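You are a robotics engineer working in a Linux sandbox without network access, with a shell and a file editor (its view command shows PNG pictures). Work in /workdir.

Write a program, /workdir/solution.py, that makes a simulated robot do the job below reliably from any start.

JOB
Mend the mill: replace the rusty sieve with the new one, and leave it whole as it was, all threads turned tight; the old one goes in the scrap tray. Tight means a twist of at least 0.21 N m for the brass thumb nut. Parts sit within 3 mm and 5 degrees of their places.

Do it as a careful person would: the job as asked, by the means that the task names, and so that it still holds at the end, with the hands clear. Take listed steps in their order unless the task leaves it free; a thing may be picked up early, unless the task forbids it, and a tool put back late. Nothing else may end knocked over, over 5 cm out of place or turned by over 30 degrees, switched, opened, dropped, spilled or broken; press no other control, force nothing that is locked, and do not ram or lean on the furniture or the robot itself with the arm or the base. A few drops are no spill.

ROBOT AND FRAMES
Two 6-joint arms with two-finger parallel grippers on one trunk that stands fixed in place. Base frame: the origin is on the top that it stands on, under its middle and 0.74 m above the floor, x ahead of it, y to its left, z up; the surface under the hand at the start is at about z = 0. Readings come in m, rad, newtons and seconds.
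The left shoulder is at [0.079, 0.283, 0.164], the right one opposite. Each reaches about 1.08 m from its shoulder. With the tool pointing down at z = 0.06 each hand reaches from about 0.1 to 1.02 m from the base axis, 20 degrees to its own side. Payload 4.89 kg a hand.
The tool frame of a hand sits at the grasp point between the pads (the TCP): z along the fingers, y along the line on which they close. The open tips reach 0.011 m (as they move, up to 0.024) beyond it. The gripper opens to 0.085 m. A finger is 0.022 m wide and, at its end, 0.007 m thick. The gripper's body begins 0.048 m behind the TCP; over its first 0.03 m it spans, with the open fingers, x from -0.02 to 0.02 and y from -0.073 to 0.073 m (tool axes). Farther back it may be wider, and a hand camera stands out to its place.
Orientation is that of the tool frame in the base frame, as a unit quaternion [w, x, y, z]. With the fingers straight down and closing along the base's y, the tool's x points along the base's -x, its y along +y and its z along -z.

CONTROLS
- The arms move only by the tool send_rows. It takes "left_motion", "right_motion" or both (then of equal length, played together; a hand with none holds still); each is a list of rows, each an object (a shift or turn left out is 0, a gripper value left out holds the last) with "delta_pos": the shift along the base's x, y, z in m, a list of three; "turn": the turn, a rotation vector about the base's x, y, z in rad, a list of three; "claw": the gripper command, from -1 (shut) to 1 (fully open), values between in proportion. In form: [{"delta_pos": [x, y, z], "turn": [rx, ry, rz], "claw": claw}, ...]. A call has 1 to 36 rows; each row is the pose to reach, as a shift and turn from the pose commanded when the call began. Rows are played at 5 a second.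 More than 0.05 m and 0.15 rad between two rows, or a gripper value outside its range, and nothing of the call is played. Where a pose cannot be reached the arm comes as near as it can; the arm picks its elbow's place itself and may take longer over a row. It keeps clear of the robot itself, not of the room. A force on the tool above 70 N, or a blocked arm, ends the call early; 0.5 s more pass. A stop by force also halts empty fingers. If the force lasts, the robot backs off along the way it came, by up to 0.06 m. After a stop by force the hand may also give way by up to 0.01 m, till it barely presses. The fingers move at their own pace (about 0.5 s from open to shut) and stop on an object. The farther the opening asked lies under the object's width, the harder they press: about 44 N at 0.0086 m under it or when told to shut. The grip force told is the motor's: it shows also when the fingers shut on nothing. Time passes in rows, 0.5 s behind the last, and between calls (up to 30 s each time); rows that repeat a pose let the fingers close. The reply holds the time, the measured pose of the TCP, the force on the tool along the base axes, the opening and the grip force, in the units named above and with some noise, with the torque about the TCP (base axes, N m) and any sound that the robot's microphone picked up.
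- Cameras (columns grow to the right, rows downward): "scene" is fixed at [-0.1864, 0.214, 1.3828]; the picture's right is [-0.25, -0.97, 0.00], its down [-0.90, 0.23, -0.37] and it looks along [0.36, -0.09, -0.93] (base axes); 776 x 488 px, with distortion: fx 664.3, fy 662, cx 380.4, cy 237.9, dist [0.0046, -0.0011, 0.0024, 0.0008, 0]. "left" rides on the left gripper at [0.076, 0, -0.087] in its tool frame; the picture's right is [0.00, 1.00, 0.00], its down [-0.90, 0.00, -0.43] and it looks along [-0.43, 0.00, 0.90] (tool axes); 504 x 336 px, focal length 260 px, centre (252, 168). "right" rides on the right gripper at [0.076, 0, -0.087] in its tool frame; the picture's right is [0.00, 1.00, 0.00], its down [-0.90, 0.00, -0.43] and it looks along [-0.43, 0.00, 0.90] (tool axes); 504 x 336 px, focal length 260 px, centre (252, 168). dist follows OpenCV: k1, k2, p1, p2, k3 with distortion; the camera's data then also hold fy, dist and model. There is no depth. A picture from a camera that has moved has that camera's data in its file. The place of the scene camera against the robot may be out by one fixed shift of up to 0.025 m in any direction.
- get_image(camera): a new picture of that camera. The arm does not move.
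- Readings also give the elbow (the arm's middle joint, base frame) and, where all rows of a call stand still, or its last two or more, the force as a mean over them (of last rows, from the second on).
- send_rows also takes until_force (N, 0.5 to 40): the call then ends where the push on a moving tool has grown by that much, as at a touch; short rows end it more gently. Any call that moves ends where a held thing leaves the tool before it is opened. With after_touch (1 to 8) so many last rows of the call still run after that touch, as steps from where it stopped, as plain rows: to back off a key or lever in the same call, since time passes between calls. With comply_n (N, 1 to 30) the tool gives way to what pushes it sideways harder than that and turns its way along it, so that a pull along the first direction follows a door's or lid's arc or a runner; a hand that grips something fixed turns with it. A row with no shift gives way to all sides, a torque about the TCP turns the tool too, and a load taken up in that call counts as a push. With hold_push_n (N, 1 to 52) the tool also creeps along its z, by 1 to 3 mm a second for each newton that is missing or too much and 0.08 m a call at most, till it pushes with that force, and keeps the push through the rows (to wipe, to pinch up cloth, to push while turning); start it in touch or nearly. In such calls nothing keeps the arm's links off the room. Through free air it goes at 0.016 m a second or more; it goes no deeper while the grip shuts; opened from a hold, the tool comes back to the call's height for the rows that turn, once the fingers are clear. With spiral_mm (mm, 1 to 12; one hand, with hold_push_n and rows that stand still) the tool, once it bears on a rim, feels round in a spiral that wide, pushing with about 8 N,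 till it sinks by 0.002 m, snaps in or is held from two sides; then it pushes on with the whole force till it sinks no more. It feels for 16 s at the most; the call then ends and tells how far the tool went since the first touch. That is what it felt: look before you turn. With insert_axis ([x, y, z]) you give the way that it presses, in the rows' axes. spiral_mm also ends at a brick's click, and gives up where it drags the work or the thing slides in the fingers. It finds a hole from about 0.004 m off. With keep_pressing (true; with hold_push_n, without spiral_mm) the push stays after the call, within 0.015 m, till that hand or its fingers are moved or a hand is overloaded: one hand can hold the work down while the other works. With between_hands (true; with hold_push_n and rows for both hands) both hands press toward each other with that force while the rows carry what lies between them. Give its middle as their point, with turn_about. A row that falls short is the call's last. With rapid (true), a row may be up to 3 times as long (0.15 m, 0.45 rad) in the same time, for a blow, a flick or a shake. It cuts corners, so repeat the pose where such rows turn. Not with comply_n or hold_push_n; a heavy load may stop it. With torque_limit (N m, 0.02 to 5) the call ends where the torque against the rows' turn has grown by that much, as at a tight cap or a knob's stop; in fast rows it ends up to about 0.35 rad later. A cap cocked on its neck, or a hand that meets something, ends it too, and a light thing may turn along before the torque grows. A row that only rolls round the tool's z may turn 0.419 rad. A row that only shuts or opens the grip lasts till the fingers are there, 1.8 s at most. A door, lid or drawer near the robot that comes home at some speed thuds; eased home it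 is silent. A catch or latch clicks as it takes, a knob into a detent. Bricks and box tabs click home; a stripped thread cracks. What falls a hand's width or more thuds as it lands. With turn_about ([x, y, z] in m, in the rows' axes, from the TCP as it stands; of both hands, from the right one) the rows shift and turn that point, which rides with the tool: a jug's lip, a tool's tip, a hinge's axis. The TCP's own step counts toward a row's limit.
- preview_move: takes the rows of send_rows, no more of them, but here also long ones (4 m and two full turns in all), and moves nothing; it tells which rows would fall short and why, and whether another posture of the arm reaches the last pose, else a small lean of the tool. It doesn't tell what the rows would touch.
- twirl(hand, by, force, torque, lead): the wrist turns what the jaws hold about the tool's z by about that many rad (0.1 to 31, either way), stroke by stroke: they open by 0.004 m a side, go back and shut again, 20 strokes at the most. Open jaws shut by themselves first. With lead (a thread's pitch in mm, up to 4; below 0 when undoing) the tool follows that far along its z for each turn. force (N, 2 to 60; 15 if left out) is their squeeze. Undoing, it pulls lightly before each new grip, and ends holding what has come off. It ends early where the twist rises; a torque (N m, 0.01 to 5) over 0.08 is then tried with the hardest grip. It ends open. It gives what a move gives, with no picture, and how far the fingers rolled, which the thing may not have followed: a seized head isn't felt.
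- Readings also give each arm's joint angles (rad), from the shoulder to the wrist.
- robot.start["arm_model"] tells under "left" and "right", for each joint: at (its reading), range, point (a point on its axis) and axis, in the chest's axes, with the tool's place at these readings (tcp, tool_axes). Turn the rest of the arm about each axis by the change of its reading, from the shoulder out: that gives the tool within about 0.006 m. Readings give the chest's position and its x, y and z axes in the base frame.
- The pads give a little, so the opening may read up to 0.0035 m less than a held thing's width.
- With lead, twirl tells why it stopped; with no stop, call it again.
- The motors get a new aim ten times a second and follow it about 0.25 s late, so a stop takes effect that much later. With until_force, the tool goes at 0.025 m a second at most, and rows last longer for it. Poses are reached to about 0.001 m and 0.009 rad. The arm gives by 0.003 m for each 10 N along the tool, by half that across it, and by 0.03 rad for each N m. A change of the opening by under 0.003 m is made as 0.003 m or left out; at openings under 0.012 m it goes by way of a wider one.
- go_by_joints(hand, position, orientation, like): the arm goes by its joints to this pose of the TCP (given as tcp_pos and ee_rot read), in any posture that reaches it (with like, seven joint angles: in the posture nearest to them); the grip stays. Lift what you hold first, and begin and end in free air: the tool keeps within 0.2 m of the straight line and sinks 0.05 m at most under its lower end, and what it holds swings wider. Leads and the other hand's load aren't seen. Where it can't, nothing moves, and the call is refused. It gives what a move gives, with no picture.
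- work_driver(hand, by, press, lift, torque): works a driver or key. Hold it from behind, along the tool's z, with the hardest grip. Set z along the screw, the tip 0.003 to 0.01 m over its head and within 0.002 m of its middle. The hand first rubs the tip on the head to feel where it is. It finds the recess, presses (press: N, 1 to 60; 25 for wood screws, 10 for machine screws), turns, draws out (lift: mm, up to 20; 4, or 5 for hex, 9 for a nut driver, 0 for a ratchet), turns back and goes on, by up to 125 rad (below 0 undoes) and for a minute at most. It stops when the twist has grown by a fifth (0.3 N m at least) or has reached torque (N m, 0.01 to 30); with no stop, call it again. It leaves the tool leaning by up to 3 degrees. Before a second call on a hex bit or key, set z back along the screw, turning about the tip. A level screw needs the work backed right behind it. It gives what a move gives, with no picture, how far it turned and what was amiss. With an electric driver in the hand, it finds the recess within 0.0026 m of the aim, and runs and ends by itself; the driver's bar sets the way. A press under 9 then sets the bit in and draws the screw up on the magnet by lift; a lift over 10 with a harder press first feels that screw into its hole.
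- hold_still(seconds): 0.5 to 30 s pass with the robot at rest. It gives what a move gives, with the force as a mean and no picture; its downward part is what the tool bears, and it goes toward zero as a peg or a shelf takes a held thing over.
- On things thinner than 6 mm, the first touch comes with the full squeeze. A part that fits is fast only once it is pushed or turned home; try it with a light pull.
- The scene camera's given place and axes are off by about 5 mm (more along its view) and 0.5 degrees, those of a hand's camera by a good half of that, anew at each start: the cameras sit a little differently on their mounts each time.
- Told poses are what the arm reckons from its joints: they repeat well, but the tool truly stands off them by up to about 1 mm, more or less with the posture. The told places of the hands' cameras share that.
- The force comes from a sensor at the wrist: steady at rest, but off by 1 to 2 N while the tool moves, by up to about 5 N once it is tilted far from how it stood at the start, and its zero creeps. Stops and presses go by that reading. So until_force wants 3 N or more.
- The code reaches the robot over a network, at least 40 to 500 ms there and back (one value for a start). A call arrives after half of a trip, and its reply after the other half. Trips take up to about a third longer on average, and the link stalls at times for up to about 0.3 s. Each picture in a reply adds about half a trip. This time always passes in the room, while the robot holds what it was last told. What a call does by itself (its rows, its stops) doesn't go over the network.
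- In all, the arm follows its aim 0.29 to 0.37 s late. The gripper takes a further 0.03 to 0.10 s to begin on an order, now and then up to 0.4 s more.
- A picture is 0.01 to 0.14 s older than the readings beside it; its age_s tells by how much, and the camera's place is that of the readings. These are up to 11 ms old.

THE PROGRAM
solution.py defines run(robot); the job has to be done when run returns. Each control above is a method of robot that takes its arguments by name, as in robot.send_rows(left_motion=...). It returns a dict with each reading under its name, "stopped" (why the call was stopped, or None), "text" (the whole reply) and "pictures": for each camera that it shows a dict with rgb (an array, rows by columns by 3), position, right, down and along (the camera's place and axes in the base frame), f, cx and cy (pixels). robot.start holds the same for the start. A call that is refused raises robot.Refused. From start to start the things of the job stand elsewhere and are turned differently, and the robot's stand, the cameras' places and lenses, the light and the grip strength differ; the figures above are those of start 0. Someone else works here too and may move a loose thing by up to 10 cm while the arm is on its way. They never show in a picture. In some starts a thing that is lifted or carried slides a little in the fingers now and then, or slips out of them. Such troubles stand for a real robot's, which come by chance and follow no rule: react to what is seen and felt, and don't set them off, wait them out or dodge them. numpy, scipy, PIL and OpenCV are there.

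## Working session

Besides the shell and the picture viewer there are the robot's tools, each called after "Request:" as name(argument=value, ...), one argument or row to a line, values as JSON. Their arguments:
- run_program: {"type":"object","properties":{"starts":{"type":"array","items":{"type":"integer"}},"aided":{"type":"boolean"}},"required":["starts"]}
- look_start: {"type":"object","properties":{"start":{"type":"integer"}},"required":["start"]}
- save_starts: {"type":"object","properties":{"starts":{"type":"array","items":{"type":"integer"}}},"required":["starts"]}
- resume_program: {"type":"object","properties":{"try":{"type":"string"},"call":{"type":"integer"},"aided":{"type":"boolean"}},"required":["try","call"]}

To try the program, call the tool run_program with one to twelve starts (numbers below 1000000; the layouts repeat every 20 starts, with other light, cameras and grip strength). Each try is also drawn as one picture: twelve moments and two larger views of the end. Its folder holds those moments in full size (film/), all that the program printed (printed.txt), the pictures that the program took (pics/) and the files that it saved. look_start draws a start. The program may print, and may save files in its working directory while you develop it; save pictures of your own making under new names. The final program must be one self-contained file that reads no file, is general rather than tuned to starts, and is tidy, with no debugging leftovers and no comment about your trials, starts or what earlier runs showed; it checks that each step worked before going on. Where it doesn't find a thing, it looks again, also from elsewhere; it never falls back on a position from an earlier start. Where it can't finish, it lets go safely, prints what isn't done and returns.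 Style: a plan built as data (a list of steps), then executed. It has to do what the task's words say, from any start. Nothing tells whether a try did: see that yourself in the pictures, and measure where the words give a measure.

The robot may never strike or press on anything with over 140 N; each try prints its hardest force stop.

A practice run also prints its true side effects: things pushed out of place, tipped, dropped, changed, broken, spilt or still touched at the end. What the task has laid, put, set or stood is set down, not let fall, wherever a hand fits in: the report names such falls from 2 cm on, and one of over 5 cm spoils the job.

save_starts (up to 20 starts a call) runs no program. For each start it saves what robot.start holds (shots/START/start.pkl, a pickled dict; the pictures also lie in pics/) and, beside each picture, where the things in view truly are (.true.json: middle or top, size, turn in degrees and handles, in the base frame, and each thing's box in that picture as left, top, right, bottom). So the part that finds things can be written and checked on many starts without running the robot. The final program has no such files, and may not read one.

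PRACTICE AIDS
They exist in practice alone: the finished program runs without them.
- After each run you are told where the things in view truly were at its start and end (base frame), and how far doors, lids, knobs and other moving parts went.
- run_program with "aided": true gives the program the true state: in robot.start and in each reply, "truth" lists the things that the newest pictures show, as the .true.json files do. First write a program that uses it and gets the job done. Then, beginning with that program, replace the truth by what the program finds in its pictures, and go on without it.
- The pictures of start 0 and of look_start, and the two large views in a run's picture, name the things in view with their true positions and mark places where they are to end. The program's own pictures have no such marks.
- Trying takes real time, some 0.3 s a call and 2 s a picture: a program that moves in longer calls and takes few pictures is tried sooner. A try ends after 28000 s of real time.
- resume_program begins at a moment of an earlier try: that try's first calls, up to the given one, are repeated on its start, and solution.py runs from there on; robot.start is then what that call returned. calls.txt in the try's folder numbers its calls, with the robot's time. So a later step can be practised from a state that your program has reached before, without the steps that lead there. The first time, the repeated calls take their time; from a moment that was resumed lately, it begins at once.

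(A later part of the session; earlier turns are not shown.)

Request:
run_program(
  starts=[1,3,4,5,6,7,8,9,10,11,12,13],
  aided=true,
)

```text
start 1: the program ran to its end; ended at 534 s after 232 calls; force stops 0; side effects: none; picture: runs/013_start1/film.png
truly, at the start (base frame, m): vegetable mill bowl middle [0.259, 0.058, 0.085], turned -90.0 degrees; new sieve middle [0.19, 0.224, 0.024], turned -90.0 degrees; mill crank middle [0.235, 0.017, 0.114], turned -90.0 degrees; brass thumb nut middle [0.235, 0.034, 0.146], turned -90.0 degrees; rusty sieve middle [0.235, 0.034, 0.06], turned -90.0 degrees; scrap top [0.21, -0.191, 0.016], turned -90.0 degrees; leaflet middle [0.601, 0.077, 0.133], turned -92.0 degrees; cheese mill middle [0.835, -0.288, 0.245], turned 90.0 degrees
truly, at the end (base frame, m): vegetable mill bowl middle [0.259, 0.058, 0.085], turned -90.0 degrees; new sieve middle [0.236, 0.035, 0.06], turned -90.0 degrees; mill crank middle [0.236, 0.018, 0.114], turned -88.0 degrees; brass thumb nut middle [0.235, 0.034, 0.146], turned -1.0 degrees; rusty sieve middle [0.21, -0.192, 0.028], turned -90.0 degrees; scrap top [0.21, -0.191, 0.016], turned -90.0 degrees; nutcracker lever middle [0.807, -0.465, 0.286], turned to 0.0 degrees (shut 0.0, open 77.0); cheese mill middle [0.835, -0.288, 0.245], turned 90.0 degrees
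truly, parts that move: nutcracker lever turns from 0 (shut) to 77 (open) degrees: 0 at the start, 0 to 0 on the way, 0 at the end

start 3: the program ran to its end; ended at 536 s after 305 calls; force stops 0; side effects: vm bowl is still touched; picture: runs/013_start3/film.png
truly, at the start (base frame, m): vegetable mill bowl middle [0.266, 0.085, 0.085], turned -91.0 degrees; new sieve middle [0.199, 0.252, 0.024], turned -91.0 degrees; mill crank middle [0.242, 0.045, 0.114], turned -91.0 degrees; brass thumb nut middle [0.242, 0.062, 0.146], turned -91.0 degrees; rusty sieve middle [0.242, 0.062, 0.06], turned -91.0 degrees; scrap top [0.214, -0.163, 0.016], turned -91.0 degrees; leaflet middle [0.599, 0.015, 0.133], turned -89.0 degrees; cheese dish middle [0.835, -0.2, 0.14], turned 90.0 degrees; salad spinner middle [0.887, 0.01, 0.174], turned 90.0 degrees; spinner basket middle [0.895, 0.01, 0.164], turned to -0.0 degrees (shut 0.0, open 360.0); cheese mill middle [0.835, -0.288, 0.245], turned 90.0 degrees; mill board middle [0.302, 0.061, 0.006], turned -91.0 degrees
truly, at the end (base frame, m): vegetable mill bowl middle [0.202, 0.293, 0.076], turned -88.0 degrees; new sieve middle [0.238, 0.274, 0.024], turned -86.0 degrees; mill crank middle [0.27, -0.054, 0.084], turned -40.0 degrees; brass thumb nut middle [0.265, 0.164, 0.021], turned 12.0 degrees; rusty sieve middle [0.223, -0.164, 0.028], turned -93.0 degrees; scrap top [0.223, -0.162, 0.016], turned -93.0 degrees; mill board middle [0.319, 0.058, 0.006], turned -93.0 degrees; leaflet middle [0.599, 0.015, 0.133], turned -89.0 degrees; nutcracker lever middle [0.807, -0.465, 0.286], turned to 0.0 degrees (shut 0.0, open 77.0); cheese mill middle [0.835, -0.288, 0.245], turned 90.0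 degrees
truly, parts that move: spinner basket turns from 0 (shut) to 360 (open) degrees: -0 at the start, -0 to -0 on the way, -0 at the end; nutcracker lever turns from 0 (shut) to 77 (open) degrees: 0 at the start, 0 to 0 on the way, 0 at the end

start 4: the program ran to its end; ended at 199 s after 94 calls; force stops 0; side effects: none; picture: runs/013_start4/film.png
truly, at the start (base frame, m): vegetable mill bowl middle [0.266, 0.062, 0.085], turned -89.0 degrees; new sieve middle [0.194, 0.226, 0.024], turned -89.0 degrees; mill crank middle [0.243, 0.02, 0.114], turned -89.0 degrees; brass thumb nut middle [0.243, 0.037, 0.146], turned -89.0 degrees; rusty sieve middle [0.243, 0.037, 0.06], turned -89.0 degrees; scrap top [0.222, -0.188, 0.016], turned -89.0 degrees; leaflet middle [0.594, 0.041, 0.133], turned -91.0 degrees
truly, at the end (base frame, m): vegetable mill bowl middle [0.266, 0.062, 0.085], turned -89.0 degrees; new sieve middle [0.194, 0.226, 0.024], turned -89.0 degrees; mill crank middle [0.244, 0.02, 0.114], turned -88.0 degrees; brass thumb nut middle [0.266, 0.021, 0.064], turned 93.0 degrees; rusty sieve middle [0.243, 0.037, 0.06], turned -89.0 degrees; scrap top [0.222, -0.188, 0.016], turned -89.0 degrees; mill board middle [0.303, 0.038, 0.006], turned -89.0 degrees; leaflet middle [0.594, 0.041, 0.133], turned -91.0 degrees; scrap tray middle [0.222, -0.188, 0.021], turned -89.0 degrees

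start 5: the program ran to its end; ended at 445 s after 234 calls; force stops 0; side effects: none; picture: runs/013_start5/film.png
truly, at the start (base frame, m): vegetable mill bowl middle [0.267, 0.079, 0.085], turned -91.0 degrees; new sieve middle [0.202, 0.247, 0.024], turned -91.0 degrees; mill crank middle [0.242, 0.039, 0.114], turned -91.0 degrees; brass thumb nut middle [0.242, 0.056, 0.146], turned -91.0 degrees; rusty sieve middle [0.242, 0.056, 0.06], turned -91.0 degrees; scrap top [0.212, -0.168, 0.016], turned -91.0 degrees; leaflet middle [0.599, 0.098, 0.133], turned -89.0 degrees
truly, at the end (base frame, m): vegetable mill bowl middle [0.268, 0.08, 0.085], turned -91.0 degrees; new sieve middle [0.244, 0.056, 0.06], turned -91.0 degrees; mill crank middle [0.244, 0.04, 0.114], turned -91.0 degrees; brass thumb nut middle [0.244, 0.057, 0.146], turned -8.0 degrees; rusty sieve middle [0.212, -0.169, 0.028], turned -91.0 degrees; scrap top [0.212, -0.169, 0.016], turned -91.0 degrees; nutcracker lever middle [0.807, -0.465, 0.286], turned to 0.0 degrees (shut 0.0, open 77.0)
truly, parts that move: nutcracker lever turns from 0 (shut) to 77 (open) degrees: 0 at the start, 0 to 0 on the way, 0 at the end

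start 6: the program ran to its end; ended at 459 s after 281 calls; force stops 0; side effects: none; picture: runs/013_start6/film.png
truly, at the start (base frame, m): vegetable mill bowl middle [0.261, 0.035, 0.085], turned -92.0 degrees; new sieve middle [0.198, 0.203, 0.024], turned -92.0 degrees; mill crank middle [0.236, -0.005, 0.114], turned -92.0 degrees; brass thumb nut middle [0.236, 0.012, 0.146], turned -92.0 degrees; rusty sieve middle [0.236, 0.012, 0.06], turned -92.0 degrees; cheese mill middle [0.835, -0.288, 0.245], turned 90.0 degrees; cheese dish middle [0.835, -0.2, 0.14], turned 90.0 degrees; leaflet middle [0.614, 0.077, 0.133], turned -90.0 degrees; nutcracker lever middle [0.807, -0.465, 0.286], turned to 0.0 degrees (shut 0.0, open 77.0); spinner lid middle [0.897, 0.01, 0.243], turned to -0.0 degrees (shut 0.0, open 95.0); spinner crank middle [0.895, 0.058, 0.282], turned to -0.0 degrees (shut 0.0, open 360.0); salad spinner middle [0.887, 0.01, 0.174], turned 90.0 degrees; mill board middle [0.296, 0.01, 0.006], turned -92.0 degrees; spinner basket middle [0.895, 0.01, 0.164], turned to -0.0 degrees (shut 0.0, open 360.0)
truly, at the end (base frame, m): vegetable mill bowl middle [0.261, 0.029, 0.085], turned -92.0 degrees; new sieve middle [0.188, 0.149, 0.024], turned -94.0 degrees; mill crank middle [0.236, -0.01, 0.108], turned -92.0 degrees; brass thumb nut middle [0.237, 0.006, 0.146], turned 14.0 degrees; nutcracker lever middle [0.807, -0.465, 0.286], turned to 0.0 degrees (shut 0.0, open 77.0); cheese mill presser middle [0.825, -0.3, 0.352], slid to -0.0 (shut 0.0, open 0.038); cheese mill lid middle [0.846, -0.3, 0.383], turned to -0.0 degrees (shut 0.0, open 100.0); cheese mill crank middle [0.842, -0.295, 0.28], turned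 to -0.0 degrees (shut 0.0, open 360.0)
truly, parts that move: nutcracker lever turns from 0 (shut) to 77 (open) degrees: 0 at the start, 0 to 0 on the way, 0 at the end; spinner lid turns from 0 (shut) to 95 (open) degrees: -0 at the start, -0 to -0 on the way, -0 at the end; spinner crank turns from 0 (shut) to 360 (open) degrees: -0 at the start, -0 to -0 on the way, -0 at the end; spinner basket turns from 0 (shut) to 360 (open) degrees: -0 at the start, -0 to -0 on the way, -0 at the end; cheese mill presser slides from 0 (shut) to 38 (open) mm: -0 at the start, -0 to -0 on the way, -0 at the end; cheese mill lid turns from 0 (shut) to 100 (open) degrees: -0 at the start, -0 to -0 on the way, -0 at the end; cheese mill crank turns from 0 (shut) to 360 (open) degrees: -0 at the start, -0 to -0 on the way, -0 at the end

start 7: the program ran to its end; ended at 424 s after 227 calls; force stops 0; side effects: none; picture: runs/013_start7/film.png
truly, at the start (base frame, m): vegetable mill bowl middle [0.309, 0.02, 0.085], turned -88.0 degrees; new sieve middle [0.234, 0.184, 0.024], turned -88.0 degrees; mill crank middle [0.286, -0.021, 0.114], turned -88.0 degrees; brass thumb nut middle [0.286, -0.004, 0.146], turned -88.0 degrees; rusty sieve middle [0.286, -0.004, 0.06], turned -88.0 degrees; scrap top [0.269, -0.23, 0.016], turned -88.0 degrees; cheese mill middle [0.885, -0.338, 0.245], turned 90.0 degrees; cheese dish middle [0.885, -0.25, 0.14], turned 90.0 degrees; leaflet middle [0.653, 0.01, 0.133], turned -91.0 degrees; nutcracker lever middle [0.857, -0.515, 0.286], turned to 0.0 degrees (shut 0.0, open 77.0); spinner lid middle [0.947, -0.04, 0.243], turned to -0.0 degrees (shut 0.0, open 95.0); salad spinner middle [0.937, -0.04, 0.174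], turned 90.0 degrees; spinner crank middle [0.945, 0.007, 0.282], turned to -0.0 degrees (shut 0.0, open 360.0); spinner basket middle [0.945, -0.04, 0.164], turned to -0.0 degrees (shut 0.0, open 360.0)
truly, at the end (base frame, m): vegetable mill bowl middle [0.308, 0.021, 0.085], turned -88.0 degrees; new sieve middle [0.285, -0.003, 0.06], turned -88.0 degrees; mill crank middle [0.285, -0.02, 0.114], turned -88.0 degrees; brass thumb nut middle [0.285, -0.004, 0.146], turned 29.0 degrees; rusty sieve middle [0.269, -0.23, 0.028], turned -88.0 degrees; scrap top [0.269, -0.23, 0.016], turned -88.0 degrees; scrap tray middle [0.269, -0.23, 0.021], turned -88.0 degrees
truly, parts that move: nutcracker lever turns from 0 (shut) to 77 (open) degrees: 0 at the start, 0 to 0 on the way, 0 at the end; spinner lid turns from 0 (shut) to 95 (open) degrees: -0 at the start, -0 to -0 on the way, -0 at the end; spinner crank turns from 0 (shut) to 360 (open) degrees: -0 at the start, -0 to -0 on the way, -0 at the end; spinner basket turns from 0 (shut) to 360 (open) degrees: -0 at the start, -0 to -0 on the way, -0 at the end

start 8: the program ran to its end; ended at 479 s after 279 calls; force stops 4, the hardest at 79 N; side effects: none; picture: runs/013_start8/film.png
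truly, at the start (base frame, m): vegetable mill bowl middle [0.316, 0.028, 0.085], turned -87.0 degrees; new sieve middle [0.24, 0.191, 0.024], turned -87.0 degrees; mill crank middle [0.294, -0.014, 0.114], turned -87.0 degrees; brass thumb nut middle [0.294, 0.003, 0.146], turned -87.0 degrees; rusty sieve middle [0.294, 0.003, 0.06], turned -87.0 degrees; scrap top [0.279, -0.222, 0.016], turned -87.0 degrees; leaflet middle [0.667, -0.098, 0.133], turned -90.0 degrees; scrap tray middle [0.279, -0.222, 0.021], turned -87.0 degrees; cheese mill middle [0.885, -0.338, 0.245], turned 90.0 degrees; mill board middle [0.354, 0.006, 0.006], turned -87.0 degrees
truly, at the end (base frame, m): vegetable mill bowl middle [0.321, 0.024, 0.085], turned -87.0 degrees; new sieve middle [0.247, 0.123, 0.024], turned -88.0 degrees; mill crank middle [0.299, -0.018, 0.108], turned -85.0 degrees; brass thumb nut middle [0.299, -0.001, 0.146], turned 32.0 degrees; rusty sieve middle [0.279, -0.222, 0.028], turned -87.0 degrees; scrap top [0.279, -0.223, 0.016], turned -87.0 degrees; scrap tray middle [0.279, -0.223, 0.021], turned -87.0 degrees

start 9: the program ran to its end; ended at 477 s after 232 calls; force stops 0; side effects: none; picture: runs/013_start9/film.png
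truly, at the start (base frame, m): vegetable mill bowl middle [0.311, 0.046, 0.085], turned -91.0 degrees; new sieve middle [0.245, 0.213, 0.024], turned -91.0 degrees; mill crank middle [0.286, 0.006, 0.114], turned -91.0 degrees; brass thumb nut middle [0.287, 0.023, 0.146], turned -91.0 degrees; rusty sieve middle [0.287, 0.023, 0.06], turned -91.0 degrees; scrap top [0.258, -0.202, 0.016], turned -91.0 degrees; leaflet middle [0.659, -0.123, 0.133], turned -88.0 degrees; cheese mill middle [0.885, -0.338, 0.245], turned 90.0 degrees; cheese dish middle [0.885, -0.25, 0.14], turned 90.0 degrees; nutcracker lever middle [0.857, -0.515, 0.286], turned to 0.0 degrees (shut 0.0, open 77.0); spinner lid middle [0.947, -0.04, 0.243], turned to -0.0 degrees (shut 0.0, open 95.0)
truly, at the end (base frame, m): vegetable mill bowl middle [0.311, 0.046, 0.085], turned -91.0 degrees; new sieve middle [0.286, 0.024, 0.06], turned -91.0 degrees; mill crank middle [0.287, 0.007, 0.114], turned -88.0 degrees; brass thumb nut middle [0.286, 0.023, 0.146], turned 4.0 degrees; rusty sieve middle [0.258, -0.202, 0.028], turned -91.0 degrees; scrap tray middle [0.258, -0.202, 0.021], turned -91.0 degrees
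truly, parts that move: nutcracker lever turns from 0 (shut) to 77 (open) degrees: 0 at the start, 0 to 0 on the way, 0 at the end; spinner lid turns from 0 (shut) to 95 (open) degrees: -0 at the start, -0 to -0 on the way, -0 at the end

start 10: the program ran to its end; ended at 472 s after 232 calls; force stops 0; side effects: none; picture: runs/013_start10/film.png
truly, at the start (base frame, m): vegetable mill bowl middle [0.315, 0.013, 0.085], turned -88.0 degrees; new sieve middle [0.239, 0.177, 0.024], turned -88.0 degrees; mill crank middle [0.293, -0.028, 0.114], turned -88.0 degrees; brass thumb nut middle [0.292, -0.011, 0.146], turned -88.0 degrees; rusty sieve middle [0.292, -0.011, 0.06], turned -88.0 degrees; scrap top [0.276, -0.237, 0.016], turned -88.0 degrees; leaflet middle [0.666, -0.066, 0.133], turned -90.0 degrees; mill board middle [0.352, -0.009, 0.006], turned -88.0 degrees; cheese mill middle [0.885, -0.338, 0.245], turned 90.0 degrees; spinner crank middle [0.945, 0.007, 0.282], turned to -0.0 degrees (shut 0.0, open 360.0); scrap tray middle [0.276, -0.237, 0.021], turned -88.0 degrees
truly, at the end (base frame, m): vegetable mill bowl middle [0.314, 0.015, 0.085], turned -88.0 degrees; new sieve middle [0.291, -0.009, 0.06], turned -88.0 degrees; mill crank middle [0.292, -0.026, 0.114], turned -87.0 degrees; brass thumb nut middle [0.291, -0.01, 0.146], turned 7.0 degrees; rusty sieve middle [0.276, -0.237, 0.028], turned -88.0 degrees; scrap top [0.277, -0.237, 0.016], turned -88.0 degrees; scrap tray middle [0.277, -0.237, 0.021], turned -88.0 degrees
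truly, parts that move: spinner crank turns from 0 (shut) to 360 (open) degrees: -0 at the start, -0 to -0 on the way, -0 at the end

start 11: the program ran to its end; ended at 502 s after 227 calls; force stops 0; side effects: none; picture: runs/013_start11/film.png
truly, at the start (base frame, m): vegetable mill bowl middle [0.311, 0.049, 0.085], turned -89.0 degrees; new sieve middle [0.241, 0.214, 0.024], turned -89.0 degrees; mill crank middle [0.287, 0.007, 0.114], turned -89.0 degrees; brass thumb nut middle [0.287, 0.024, 0.146], turned -89.0 degrees; rusty sieve middle [0.287, 0.024, 0.06], turned -89.0 degrees; scrap top [0.264, -0.201, 0.016], turned -89.0 degrees; leaflet middle [0.646, -0.024, 0.133], turned -92.0 degrees; cheese mill middle [0.885, -0.338, 0.245], turned 90.0 degrees; cheese dish middle [0.885, -0.25, 0.14], turned 90.0 degrees
truly, at the end (base frame, m): vegetable mill bowl middle [0.31, 0.049, 0.085], turned -89.0 degrees; new sieve middle [0.286, 0.025, 0.06], turned -89.0 degrees; mill crank middle [0.287, 0.009, 0.114], turned -88.0 degrees; brass thumb nut middle [0.286, 0.025, 0.146], turned 8.0 degrees; rusty sieve middle [0.264, -0.202, 0.028], turned -89.0 degrees; scrap top [0.265, -0.201, 0.016], turned -90.0 degrees; scrap tray middle [0.265, -0.201, 0.021], turned -90.0 degrees

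start 12: the program ran to its end; ended at 439 s after 232 calls; force stops 0; side effects: none; picture: runs/013_start12/film.png
truly, at the start (base frame, m): vegetable mill bowl middle [0.311, 0.025, 0.085], turned -92.0 degrees; new sieve middle [0.249, 0.194, 0.024], turned -92.0 degrees; mill crank middle [0.286, -0.015, 0.114], turned -92.0 degrees; brass thumb nut middle [0.286, 0.002, 0.146], turned -92.0 degrees; rusty sieve middle [0.286, 0.002, 0.06], turned -92.0 degrees; scrap top [0.252, -0.221, 0.016], turned -92.0 degrees; leaflet middle [0.662, 0.007, 0.133], turned -89.0 degrees; cheese mill middle [0.885, -0.338, 0.245], turned 90.0 degrees; scrap tray middle [0.252, -0.221, 0.021], turned -92.0 degrees; cheese dish middle [0.885, -0.25, 0.14], turned 90.0 degrees; mill board middle [0.346, 0.0, 0.006], turned -92.0 degrees
truly, at the end (base frame, m): vegetable mill bowl middle [0.311, 0.026, 0.085], turned -92.0 degrees; new sieve middle [0.286, 0.002, 0.06], turned -92.0 degrees; mill crank middle [0.286, -0.013, 0.114], turned -89.0 degrees; brass thumb nut middle [0.286, 0.003, 0.146], turned 1.0 degrees; rusty sieve middle [0.251, -0.221, 0.028], turned -92.0 degrees; scrap top [0.252, -0.221, 0.016], turned -92.0 degrees; scrap tray middle [0.252, -0.221, 0.021], turned -92.0 degrees

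start 13: the program ran to its end; ended at 498 s after 243 calls; force stops 0; side effects: none; picture: runs/013_start13/film.png
truly, at the start (base frame, m): vegetable mill bowl middle [0.259, 0.049, 0.085], turned -90.0 degrees; new sieve middle [0.19, 0.215, 0.024], turned -90.0 degrees; mill crank middle [0.235, 0.008, 0.114], turned -90.0 degrees; brass thumb nut middle [0.235, 0.025, 0.146], turned -90.0 degrees; rusty sieve middle [0.235, 0.025, 0.06], turned -90.0 degrees; scrap top [0.21, -0.2, 0.016], turned -90.0 degrees; cheese mill crank middle [0.842, -0.245, 0.28], turned to -0.0 degrees (shut 0.0, open 360.0); cheese mill middle [0.835, -0.238, 0.245], turned 90.0 degrees; leaflet middle [0.594, 0.086, 0.133], turned -87.0 degrees; spinner crank middle [0.895, 0.108, 0.282], turned to -0.0 degrees (shut 0.0, open 360.0); cheese dish middle [0.835, -0.15, 0.14], turned 90.0 degrees; nutcracker lever middle [0.807, -0.415, 0.286], turned to 0.0 degrees (shut 0.0, open 77.0); spinner lid middle [0.897, 0.06, 0.243], turned to -0.0 degrees (shut 0.0, open 95.0); salad spinner middle [0.887, 0.06, 0.174], turned 90.0 degrees; spinner basket middle [0.895, 0.06, 0.164], turned to -0.0 degrees (shut 0.0, open 360.0)
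truly, at the end (base frame, m): vegetable mill bowl middle [0.254, 0.051, 0.085], turned -92.0 degrees; new sieve middle [0.229, 0.028, 0.06], turned -86.0 degrees; mill crank middle [0.23, 0.011, 0.114], turned -87.0 degrees; brass thumb nut middle [0.229, 0.027, 0.146], turned 4.0 degrees; rusty sieve middle [0.21, -0.201, 0.028], turned -90.0 degrees; scrap top [0.211, -0.2, 0.016], turned -90.0 degrees; nutcracker lever middle [0.807, -0.415, 0.286], turned to 0.0 degrees (shut 0.0, open 77.0); citrus press lever middle [0.823, -0.58, 0.451], turned to 0.0 degrees (shut 0.0, open 79.0)
truly, parts that move: cheese mill crank turns from 0 (shut) to 360 (open) degrees: -0 at the start, -0 to -0 on the way, -0 at the end; spinner crank turns from 0 (shut) to 360 (open) degrees: -0 at the start, -0 to -0 on the way, -0 at the end; nutcracker lever turns from 0 (shut) to 77 (open) degrees: 0 at the start, 0 to 0 on the way, 0 at the end; spinner lid turns from 0 (shut) to 95 (open) degrees: -0 at the start, -0 to -0 on the way, -0 at the end; spinner basket turns from 0 (shut) to 360 (open) degrees: -0 at the start, -0 to -0 on the way, -0 at the end; citrus press lever turns from 0 (shut) to 79 (open) degrees: 0 at the start, 0 to 0 on the way, 0 at the end
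```

```bash
cd /workdir/; for d in runs/013_*; do echo "== $d $(head -1 $d/log.txt)"; grep -E "LOST|MOVED|NOT UP|TRUE lost" $d/log.txt | sed -e 's/stopped in row.*//' | cut -c1-170; done
```

```text
== runs/013_start1 FLIP 0
== runs/013_start10 FLIP 0
== runs/013_start11 FLIP 0
== runs/013_start12 FLIP 1
== runs/013_start13 FLIP 1
== runs/013_start3 FLIP 1
LOST new sieve 
MOVED
LOST new sieve None []
   TRUE lost vegetable mill bowl [0.256, 0.133, 0.084] -107.0 54
LOST new sieve None []
LOST new sieve None []
== runs/013_start4 FLIP 1
LOST brass thumb nut 
   TRUE lost brass thumb nut [0.266, 0.021, 0.064] 93.0 179
NOT UPRIGHT {'name': 'brass thumb nut', 'centre': [0.266, 0.021, 0.064], 'size': [0.032, 0.032, 0.017], 'yaw': 93.0, 'tilt': 179, 'foot_top_z': [0.055, 0.073]}
== runs/013_start5 FLIP 1
== runs/013_start6 FLIP 1
MOVED
LOST new sieve None []
LOST new sieve None []
LOST new sieve None []
LOST new sieve None []
== runs/013_start7 FLIP 1
== runs/013_start8 FLIP 0
MOVED
LOST new sieve None ['stops so far: 1, the hardest at 70 N']
LOST new sieve None ['stops so far: 2, the hardest at 70 N']
LOST new sieve None ['stops so far: 3, the hardest at 70 N']
LOST new sieve None ['stops so far: 4, the hardest at 79 N']
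== runs/013_start9 FLIP 1
```

```bash
cd /workdir && ls && cat dev/lib0.py && cat dev/a1.py && cat dev/geo.py && cat dev/mont.py
```

```text
dev
pics
runs
shots
solution.py
start0
v
import json, pickle
import numpy as np
import cv2
from scipy.spatial.transform import Rotation as Rot

_log = open('log.txt', 'w')
import builtins
def print(*a): builtins.print(*a, file=_log, flush=True)
DOWN = np.diag([-1.0, 1.0, -1.0])
CAM_AT = np.array([0.076, 0.0, -0.087])
CAM_ALONG = np.array([-0.43, 0.0, 0.9028])

def rz(a): return Rot.from_euler('z', a, degrees=True).as_matrix()
def ry(a): return Rot.from_euler('y', a, degrees=True).as_matrix()
def rx(a): return Rot.from_euler('x', a, degrees=True).as_matrix()
def tool(yaw=0, tilt=0):
    # tilt > 0: fingers point back toward the camera's side (camera goes up)
    return rz(yaw) @ ry(tilt) @ DOWN
def quat2R(q): return Rot.from_quat([q[1], q[2], q[3], q[0]]).as_matrix()

class Bot:
    def __init__(s, robot):
        s.r = robot; s.last = robot.start; s.n = 0
        s.cmd = {h: s.pose(h) for h in ('left', 'right')}
    def pose(s, h):
        return np.array(s.last[h + '_tcp_pos']), quat2R(s.last[h + '_ee_rot'])
    def sync(s, h): s.cmd[h] = s.pose(h)
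    def call(s, name, **k):
        r = getattr(s.r, name)(**k)
        if 'left_tcp_pos' in r: s.last = r
        return r
    def show(s, h, tag=''):
        r = s.last; p, R = s.pose(h)
        print(f"[{r['time']:.1f}] {tag} {h} p={np.round(p,4)} yaw={np.degrees(np.arctan2(-R[0,1],R[1,1])):.1f} F={r[h+'_contact_force']} M={r[h+'_moment']} w={r[h+'_width']} g={r[h+'_gripper_force']} {str(r['stopped'] or '')[:90]}")
    def move(s, h, p=None, R=None, claw=None, step=0.04, rstep=0.13, hold=0, tag='', **k):
        p0, R0 = s.cmd[h]
        p = p0 if p is None else np.array(p, float); R = R0 if R is None else R
        d = p - p0; w = Rot.from_matrix(R @ R0.T).as_rotvec()
        n = max(1, int(np.ceil(max(np.linalg.norm(d) / step, np.linalg.norm(w) / rstep))))
        if n + hold > 36:
            r = s.move(h, p0 + d / 2, Rot.from_rotvec(w / 2).as_matrix() @ R0, claw, step, rstep, **k)
            if r['stopped']: return r
            return s.move(h, p, R, claw, step, rstep, hold, tag, **k)
        rows = []
        for i in list(range(1, n + 1)) + [n] * hold:
            row = {'delta_pos': (d * i / n).tolist(), 'turn': (w * i / n).tolist()}
            if claw is not None: row['claw'] = claw
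            rows.append(row)
        r = s.call('send_rows', **{h + '_motion': rows}, **k)
        s.cmd[h] = (p, R)
        pm, Rm = s.pose(h)
        if r['stopped'] or k.get('hold_push_n') or k.get('comply_n'): s.sync(h)
        s.show(h, tag + f' err={np.round((pm-p)*1000,1)}')
        return r
    def width(s, h, w, hold=2, tag='grip'):
        return s.move(h, claw=float(np.clip(w / 0.085 * 2 - 1, -1, 1)), hold=hold, tag=tag)
    def look(s, h, target, dist, yaw, tilt):
        R = tool(yaw, tilt)
        c = np.array(target) - dist * (R @ CAM_ALONG)
        return s.move(h, c - R @ CAM_AT, R, hold=1, tag='look')
    def snap(s, cam, name):
        r = s.r.get_image(camera=cam)
        pic = dict(r['pictures'][cam])
        pic['truth'] = r.get('truth'); pic['read'] = {k: v for k, v in r.items() if k not in ('pictures', 'truth')}
        pic['last'] = {k: v for k, v in s.last.items() if k not in ('pictures', 'truth')}
        pickle.dump(pic, open(f'{name}.pkl', 'wb'))
        cv2.imwrite(f'{name}.png', pic['rgb'][:, :, ::-1])
        return pic
def truth(r):
    t = r['truth']
    if isinstance(t, dict): t = t.get('things', t)
    return {x['name']: x for x in t}
def where(robot, names=('brass thumb nut','mill crank','vegetable mill bowl','rusty sieve','new sieve'), cams=('scene',)):
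    T = {}
    for c in cams: T.update(truth(robot.get_image(camera=c)))
    print('   TRUE', [(k[:9], v['centre'], v['yaw'], v['tilt']) for k, v in T.items() if k in names])
    return T
def extra(r): return [l for l in r['text'].split('\n') if not l.startswith(('left','right','chest','time'))]
def roll(b,h,ang,rate,dz=0,tag='roll',hold=0,**k):
    p,R=b.cmd[h]; n=int(np.ceil(abs(ang)/rate))
    rows=[{'turn':(R[:,2]*ang*i/n).tolist(),'delta_pos':[0,0,dz*i/n]} for i in list(range(1,n+1))+[n]*hold]
    r=b.call('send_rows',**{h+'_motion':rows},**k)
    b.cmd[h]=(p+[0,0,dz],Rot.from_rotvec(R[:,2]*ang).as_matrix()@R)
    if r['stopped']: b.cmd[h]=(b.cmd[h][0],b.pose(h)[1])
    b.show(h,tag+f" q6={r[h+'_joint angles'][6]}"); return r
class Lost(Exception): pass
NUT,CRANK,OLD,NEW,BOWL='brass thumb nut','mill crank','rusty sieve','new sieve','vegetable mill bowl'
GRIP={NUT:(0.0235,0.028),CRANK:(0.010,0.015),OLD:(0.010,0.015),NEW:(0.010,0.015)}
def run(robot):
    b=Bot(robot); T=truth(robot.start); cnt=[0]
    FLIP=int(robot.start['left_tcp_pos'][0]*10000)%2; print('FLIP',FLIP)
    def snap(h,name):
        cnt[0]+=1; pic=b.snap(h,f'{cnt[0]:02d}_{name}_{h[0]}')
        new={x['name']:x for x in pic['truth']}
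        for k,v in new.items():
            if k in T and 'centre' in v and k in (NUT,CRANK,OLD,NEW,BOWL,'scrap tray') and (np.linalg.norm(np.subtract(v['centre'],T[k]['centre']))>0.0015 or v['tilt']!=T[k]['tilt']): print('   TRUE',name,k,v['centre'],v['yaw'],v['tilt'])
        T.update(new)
    def axis(k):
        v=T[k]; c=np.array(v['centre']); a=np.radians(v['yaw'])
        if k==BOWL: c=c-rz(v['yaw'])@[-0.0237,0.0237,0]
        if k==CRANK: c=c-0.017*np.array([np.cos(a),np.sin(a),0])
        return c
    def at(k,z): return np.r_[axis(k)[:2],z]
    def carry(h,k,*a,**kw):
        r=b.move(h,*a,**kw)
        if r[h+'_width']<GRIP[k][1] or 'left the' in str(r['stopped']):
            print('LOST',k,r['stopped'],extra(r)); snap(h,'lost'); snap('scene','lost'); raise Lost()
        return r
    def park(h):
        s=1 if h=='left' else -1; p,R=b.cmd[h]
        b.move(h,[p[0],p[1],max(p[2],0.25)]); b.move(h,[0.42,0.42*s,0.36],tool())
    def trim(h,p):
        b.move(h,p,hold=1)
        for i in range(2):
            e=p-b.pose(h)[0]
            if np.hypot(*e[:2])<0.0003: break
            b.cmd[h]=(p-e*[1,1,0],b.cmd[h][1]); b.move(h,p,hold=1,tag='trim')
    def hold_handle():
        a=T[BOWL]['yaw']+135; g=at(BOWL,0.107)+0.168*np.array([np.cos(np.radians(a)),np.sin(np.radians(a)),0]); R=tool(a-180,-20)
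        b.move('left',g+[0.0,0.03,0.15],R,claw=0.2)
        b.move('left',g-0.06*R[:,2],R,hold=1); snap('left','handle')
        b.move('left',g-0.008*R[:,2],R,step=0.01,until_force=5)
        b.width('left',0.02,hold=1)
    def free_handle():
        b.width('left',0.05,hold=0); p,R=b.cmd['left']; b.move('left',p-0.08*R[:,2]); park('left')
    def q6(h): return b.last[h+'_joint angles'][6]
    def off(k): return {NUT:(tool(0),[0,0,0.0195]),CRANK:(tool(T[CRANK]['yaw']+180*FLIP),[0,0,0.024]),OLD:(tool(T[OLD]['yaw']%45-22.5,30),rz(T[OLD]['yaw']%45-22.5)@[0.0077,0,0.018]),NEW:(tool(T[NEW]['yaw']%45-22.5,30),rz(T[NEW]['yaw']%45-22.5)@[0.0077,0,0.018])}[k]
    def pick(h,k):
        for i in range(3):
            if T[k]['tilt']>8:
                print('NOT UPRIGHT',T[k]); c=np.array(T[k]['centre'])
                q=b.cmd[h][0]; b.move(h,[q[0],q[1],0.28])
                for yaw,tilt,d in ((0,25,0.36),(0,0,0.3),(90,0,0.3),(-90,0,0.3),(0,45,0.3)):
                    b.look(h,c,d,yaw,tilt); snap(h,'fallen')
                raise SystemExit
            R,o=off(k); p=axis(k)+o
            q=b.cmd[h][0]
            if q[2]<0.2: b.move(h,[q[0],q[1],0.22])
            b.move(h,[p[0],p[1],0.22],R,claw=0.15 if k==NUT else -0.1,hold=1); snap(h,'over_'+k[:3])
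            R,o=off(k); p=axis(k)+o
            b.move(h,[p[0],p[1],max(p[2]+0.045,0.175 if k==OLD else 0)],R,hold=1); snap(h,'near_'+k[:3])
            if np.linalg.norm(axis(k)+o-p)<0.004: break
            print('MOVED')
        r=b.move(h,p,step=0.01,hold=1,until_force=5); snap(h,'pre_'+k[:3])
        r=b.width(h,GRIP[k][0],hold=1); snap(h,'grip_'+k[:3])
        return b.pose(h)[0]-axis(k)
    def lift(h,k,z):
        p=b.cmd[h][0]; carry(h,k,[p[0],p[1],z],step=0.005,until_force=4.5,hold=1); snap(h,'lift_'+k[:3])
    def put(h,k,p):
        q=b.cmd[h][0]
        carry(h,k,[p[0],p[1],q[2]],step=0.03,hold=1); snap(h,'carried_'+k[:3])
        carry(h,k,p+[0,0,0.012],step=0.03); carry(h,k,p-[0,0,0.006],step=0.002,until_force=3,tag='SET'); snap(h,'set_'+k[:3])
        b.width(h,0.048 if k==NUT else 0.038,hold=0); q=b.cmd[h][0]; b.move(h,[q[0],q[1],0.22],hold=1); snap(h,'left_'+k[:3])
    def thread(h,k,o,ztouch,zseat):
        p=at(BOWL,0)+[o[0],o[1],0]
        q=b.cmd[h][0]
        carry(h,k,[p[0],p[1],q[2]],step=0.03,hold=1); snap(h,'carried_'+k[:3])
        p=at(BOWL,0)+[o[0],o[1],0]
        trim(h,p+[0,0,ztouch+0.004]); snap(h,'aim_'+k[:3])
        for i in range(4):
            q=b.cmd[h][0]
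            carry(h,k,[q[0],q[1],zseat-0.004],step=0.004,until_force=3,tag=f'SEAT {zseat}')
            if b.cmd[h][0][2]<zseat+0.003: break
            r=b.call('send_rows',**{h+'_motion':[{}]*5},hold_push_n=5,spiral_mm=4,insert_axis=[0,0,-1]); b.sync(h); b.show(h,'SPIRAL'); print(extra(r))
        snap(h,'seat_'+k[:3])
    def again(f):
        for i in range(4):
            try: return f()
            except Lost:
                for h in ('left','right'):
                    if b.last[h+'_width']<0.024: b.width(h,0.04,hold=0); q=b.cmd[h][0]; b.move(h,[q[0],q[1],max(q[2],0.25)],hold=1); snap(h,'after_loss')
    # looks
    b.move('left',[0.42,0.42,0.36],tool()); b.look('right',[0.28,0,0],0.45,0,25.5); snap('right','overview')
    for yaw,tilt in ((0,30),(-110,0),(10,0),(130,0)):
        b.move('right',at(BOWL,0.215),tool(yaw,tilt),hold=1); snap('right','calib')
    park('right'); b.look('left',[0.28,0.05,0],0.45,0,25.5); snap('left','overview')
    for yaw,tilt in ((0,30),(110,0),(-10,0),(-130,0)):
        b.move('left',at(BOWL,0.215),tool(yaw,tilt),hold=1); snap('left','calib')
    hold_handle()
    h='right'
    b.move(h,at(BOWL,0.22),tool(-100),claw=0.1,hold=1); snap(h,'over_nut')
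    trim(h,at(NUT,0.166)); snap(h,'pre_nut')
    for i in range(12):
        roll(b,h,2.6-q6(h),0.41,tag='  .'); b.width(h,0.0235,hold=0,tag='  .')
        if i==0: roll(b,h,-0.6,0.12,dz=0.0001); roll(b,h,-4.6,0.4,dz=0.0009)
        else: roll(b,h,-5.2,0.4,dz=0.00103)
        if i>=6:
            p=b.cmd[h][0]; r=b.move(h,p+[0,0,0.005],step=0.001,until_force=3,tag='PULL')
            if not r['stopped']: break
            b.cmd[h]=(np.r_[p[:2],b.cmd[h][0][2]],b.cmd[h][1]); b.move(h,p,tag='  .')
        b.width(h,0.042,hold=0,tag='  .')
    snap(h,'off_nut')
    roll(b,h,0.6-q6(h),0.3) if False else None
    free_handle()
    M=at(BOWL,0)
    def nut_out(first=[True]):
        if not first[0]: pick(h,NUT)
        first[0]=False
        lift(h,NUT,0.194); carry(h,NUT,None,tool(90)); put(h,NUT,M+[0.15,-0.11,0.040])
    again(nut_out)
    def crank_out(): o=pick(h,CRANK); lift(h,CRANK,0.25); put(h,CRANK,M+[0.14,-0.25,0.096])
    again(crank_out)
    def old_out():
        o=pick(h,OLD); lift(h,OLD,0.196); put(h,OLD,np.array(T['scrap']['top'])+[o[0],o[1],0.03])
    again(old_out); park(h)
    def new_in():
        b.move('left',at(BOWL,0.19)+[0.0077,0,0],tool(0,30),claw=-0.1,hold=1); snap('left','post')
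        o=pick('left',NEW); lift('left',NEW,0.196); thread('left',NEW,o,0.188,0.078); b.width('left',0.038,hold=0); q=b.cmd['left'][0]; b.move('left',[q[0],q[1],0.22],step=0.02,hold=1); snap('left','done_new')
    again(new_in); park('left')
    def crank_in():
        o=pick(h,CRANK); lift(h,CRANK,0.25); thread(h,CRANK,o,0.244,0.138); b.width(h,0.038,hold=0); q=b.cmd[h][0]; b.move(h,[q[0],q[1],0.22],hold=1); snap(h,'done_crank')
    again(crank_in)
    hold_handle()
    def nut_in():
        o=pick(h,NUT); lift(h,NUT,0.194); thread(h,NUT,o,0.186,0.174)
    again(nut_in)
    z0=b.cmd[h][0][2]
    for i in range(12):
        a=min(2.6-q6(h),5.2); r=roll(b,h,a,0.4 if z0-b.cmd[h][0][2]<0.0058 else 0.2,dz=-a*0.0002,torque_limit=0.15)
        if r['stopped']: break
        b.width(h,0.042,hold=0,tag='  .'); roll(b,h,-2.6-q6(h),0.41,tag='  .'); b.width(h,0.0235,hold=0,tag='  .')
    r=b.call('twirl',hand=h,by=3.0,force=30,torque=0.33,lead=1.25); b.sync(h); b.show(h,'twirl'); print(extra(r))
    q=b.cmd[h][0]; b.move(h,[q[0],q[1],0.22],hold=1); snap(h,'done_nut'); free_handle(); park(h); snap('scene','end')
    print('END',[(k[:5],T[k]['centre'],T[k]['yaw'],T[k]['tilt']) for k in (BOWL,NEW,CRANK,NUT,OLD)])
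import pickle, numpy as np, cv2
def load(f): return pickle.load(open(f,'rb'))
def proj(p,X):
    X=np.atleast_2d(X)-p['position']; z=X@p['along']
    return np.c_[p['cx']+p['f']*(X@p['right'])/z, p['cy']+p.get('fy',p['f'])*(X@p['down'])/z]
def ray(p,uv):
    uv=np.atleast_2d(uv).astype(float)
    return p['along']+((uv[:,0]-p['cx'])/p['f'])[:,None]*p['right']+((uv[:,1]-p['cy'])/p.get('fy',p['f']))[:,None]*p['down']
def onz(p,uv,z):
    d=ray(p,uv); return p['position']+d*((z-p['position'][2])/d[:,2])[:,None]
def circ(c,r,z,n=72):
    a=np.linspace(0,2*np.pi,n,endpoint=False); return np.c_[c[0]+r*np.cos(a),c[1]+r*np.sin(a),np.full(n,z)]
def rect(p,o,ex,ey,half,res):
    """picture resampled on the plane through o spanned by ex (columns) and ey (rows)"""
    nx,ny=int(half[0]/res),int(half[1]/res)
    gx,gy=np.meshgrid(np.arange(-nx,nx+1)*res,np.arange(-ny,ny+1)*res)
    X=np.array(o)+gx.reshape(-1,1)*np.array(ex)+gy.reshape(-1,1)*np.array(ey)
    uv=proj(p,X).astype(np.float32).reshape(gx.shape+(2,))
    return cv2.remap(p['rgb'],uv[...,0],uv[...,1],cv2.INTER_CUBIC)
def grid(im,res,step=0.01,lab=None):
    im=im.copy(); h,w=im.shape[:2]; cx,cy=w//2,h//2; k=step/res
    for i in range(-30,31):
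        x=int(round(cx+i*k)); y=int(round(cy+i*k))
        if 0<=x<w: im[::4,x]=(0,255,0); cv2.putText(im,f'{i*step*1000:.0f}',(x+1,10),0,0.35,(255,255,0))
        if 0<=y<h: im[y,::4]=(0,255,0); cv2.putText(im,f'{(lab-i*step if lab is not None else i*step)*1000:.0f}',(1,y-1),0,0.35,(255,255,0))
    return im
def save(f,*ims,axis=1):
    h=max(i.shape[0] for i in ims); w=max(i.shape[1] for i in ims)
    ims=[np.pad(i,((0,h-i.shape[0] if axis==1 else 0),(0,w-i.shape[1] if axis==0 else 0),(0,0))) for i in ims]
    cv2.imwrite(f,np.concatenate(ims,axis)[:,:,::-1])
import sys
from PIL import Image, ImageDraw
# usage: mont.py out cols scale files...
out, cols, sc = sys.argv[1], int(sys.argv[2]), float(sys.argv[3])
fs = sys.argv[4:]
ims = []
for f in fs:
    crop = None
    if '@' in f:
        f, c = f.split('@'); crop = tuple(map(int, c.split(',')))
    i = Image.open(f).convert('RGB')
    if crop: i = i.crop(crop)
    i = i.resize((int(i.width * sc), int(i.height * sc)), Image.LANCZOS)
    ImageDraw.Draw(i).text((3, 3), '/'.join(f.split('/')[-3:]), fill=(255, 255, 0))
    ims.append(i)
w = max(i.width for i in ims); h = max(i.height for i in ims)
rows = (len(ims) + cols - 1) // cols
M = Image.new('RGB', (w * cols, h * rows))
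for k, i in enumerate(ims): M.paste(i, ((k % cols) * w, (k // cols) * h))
M.save(out)
```

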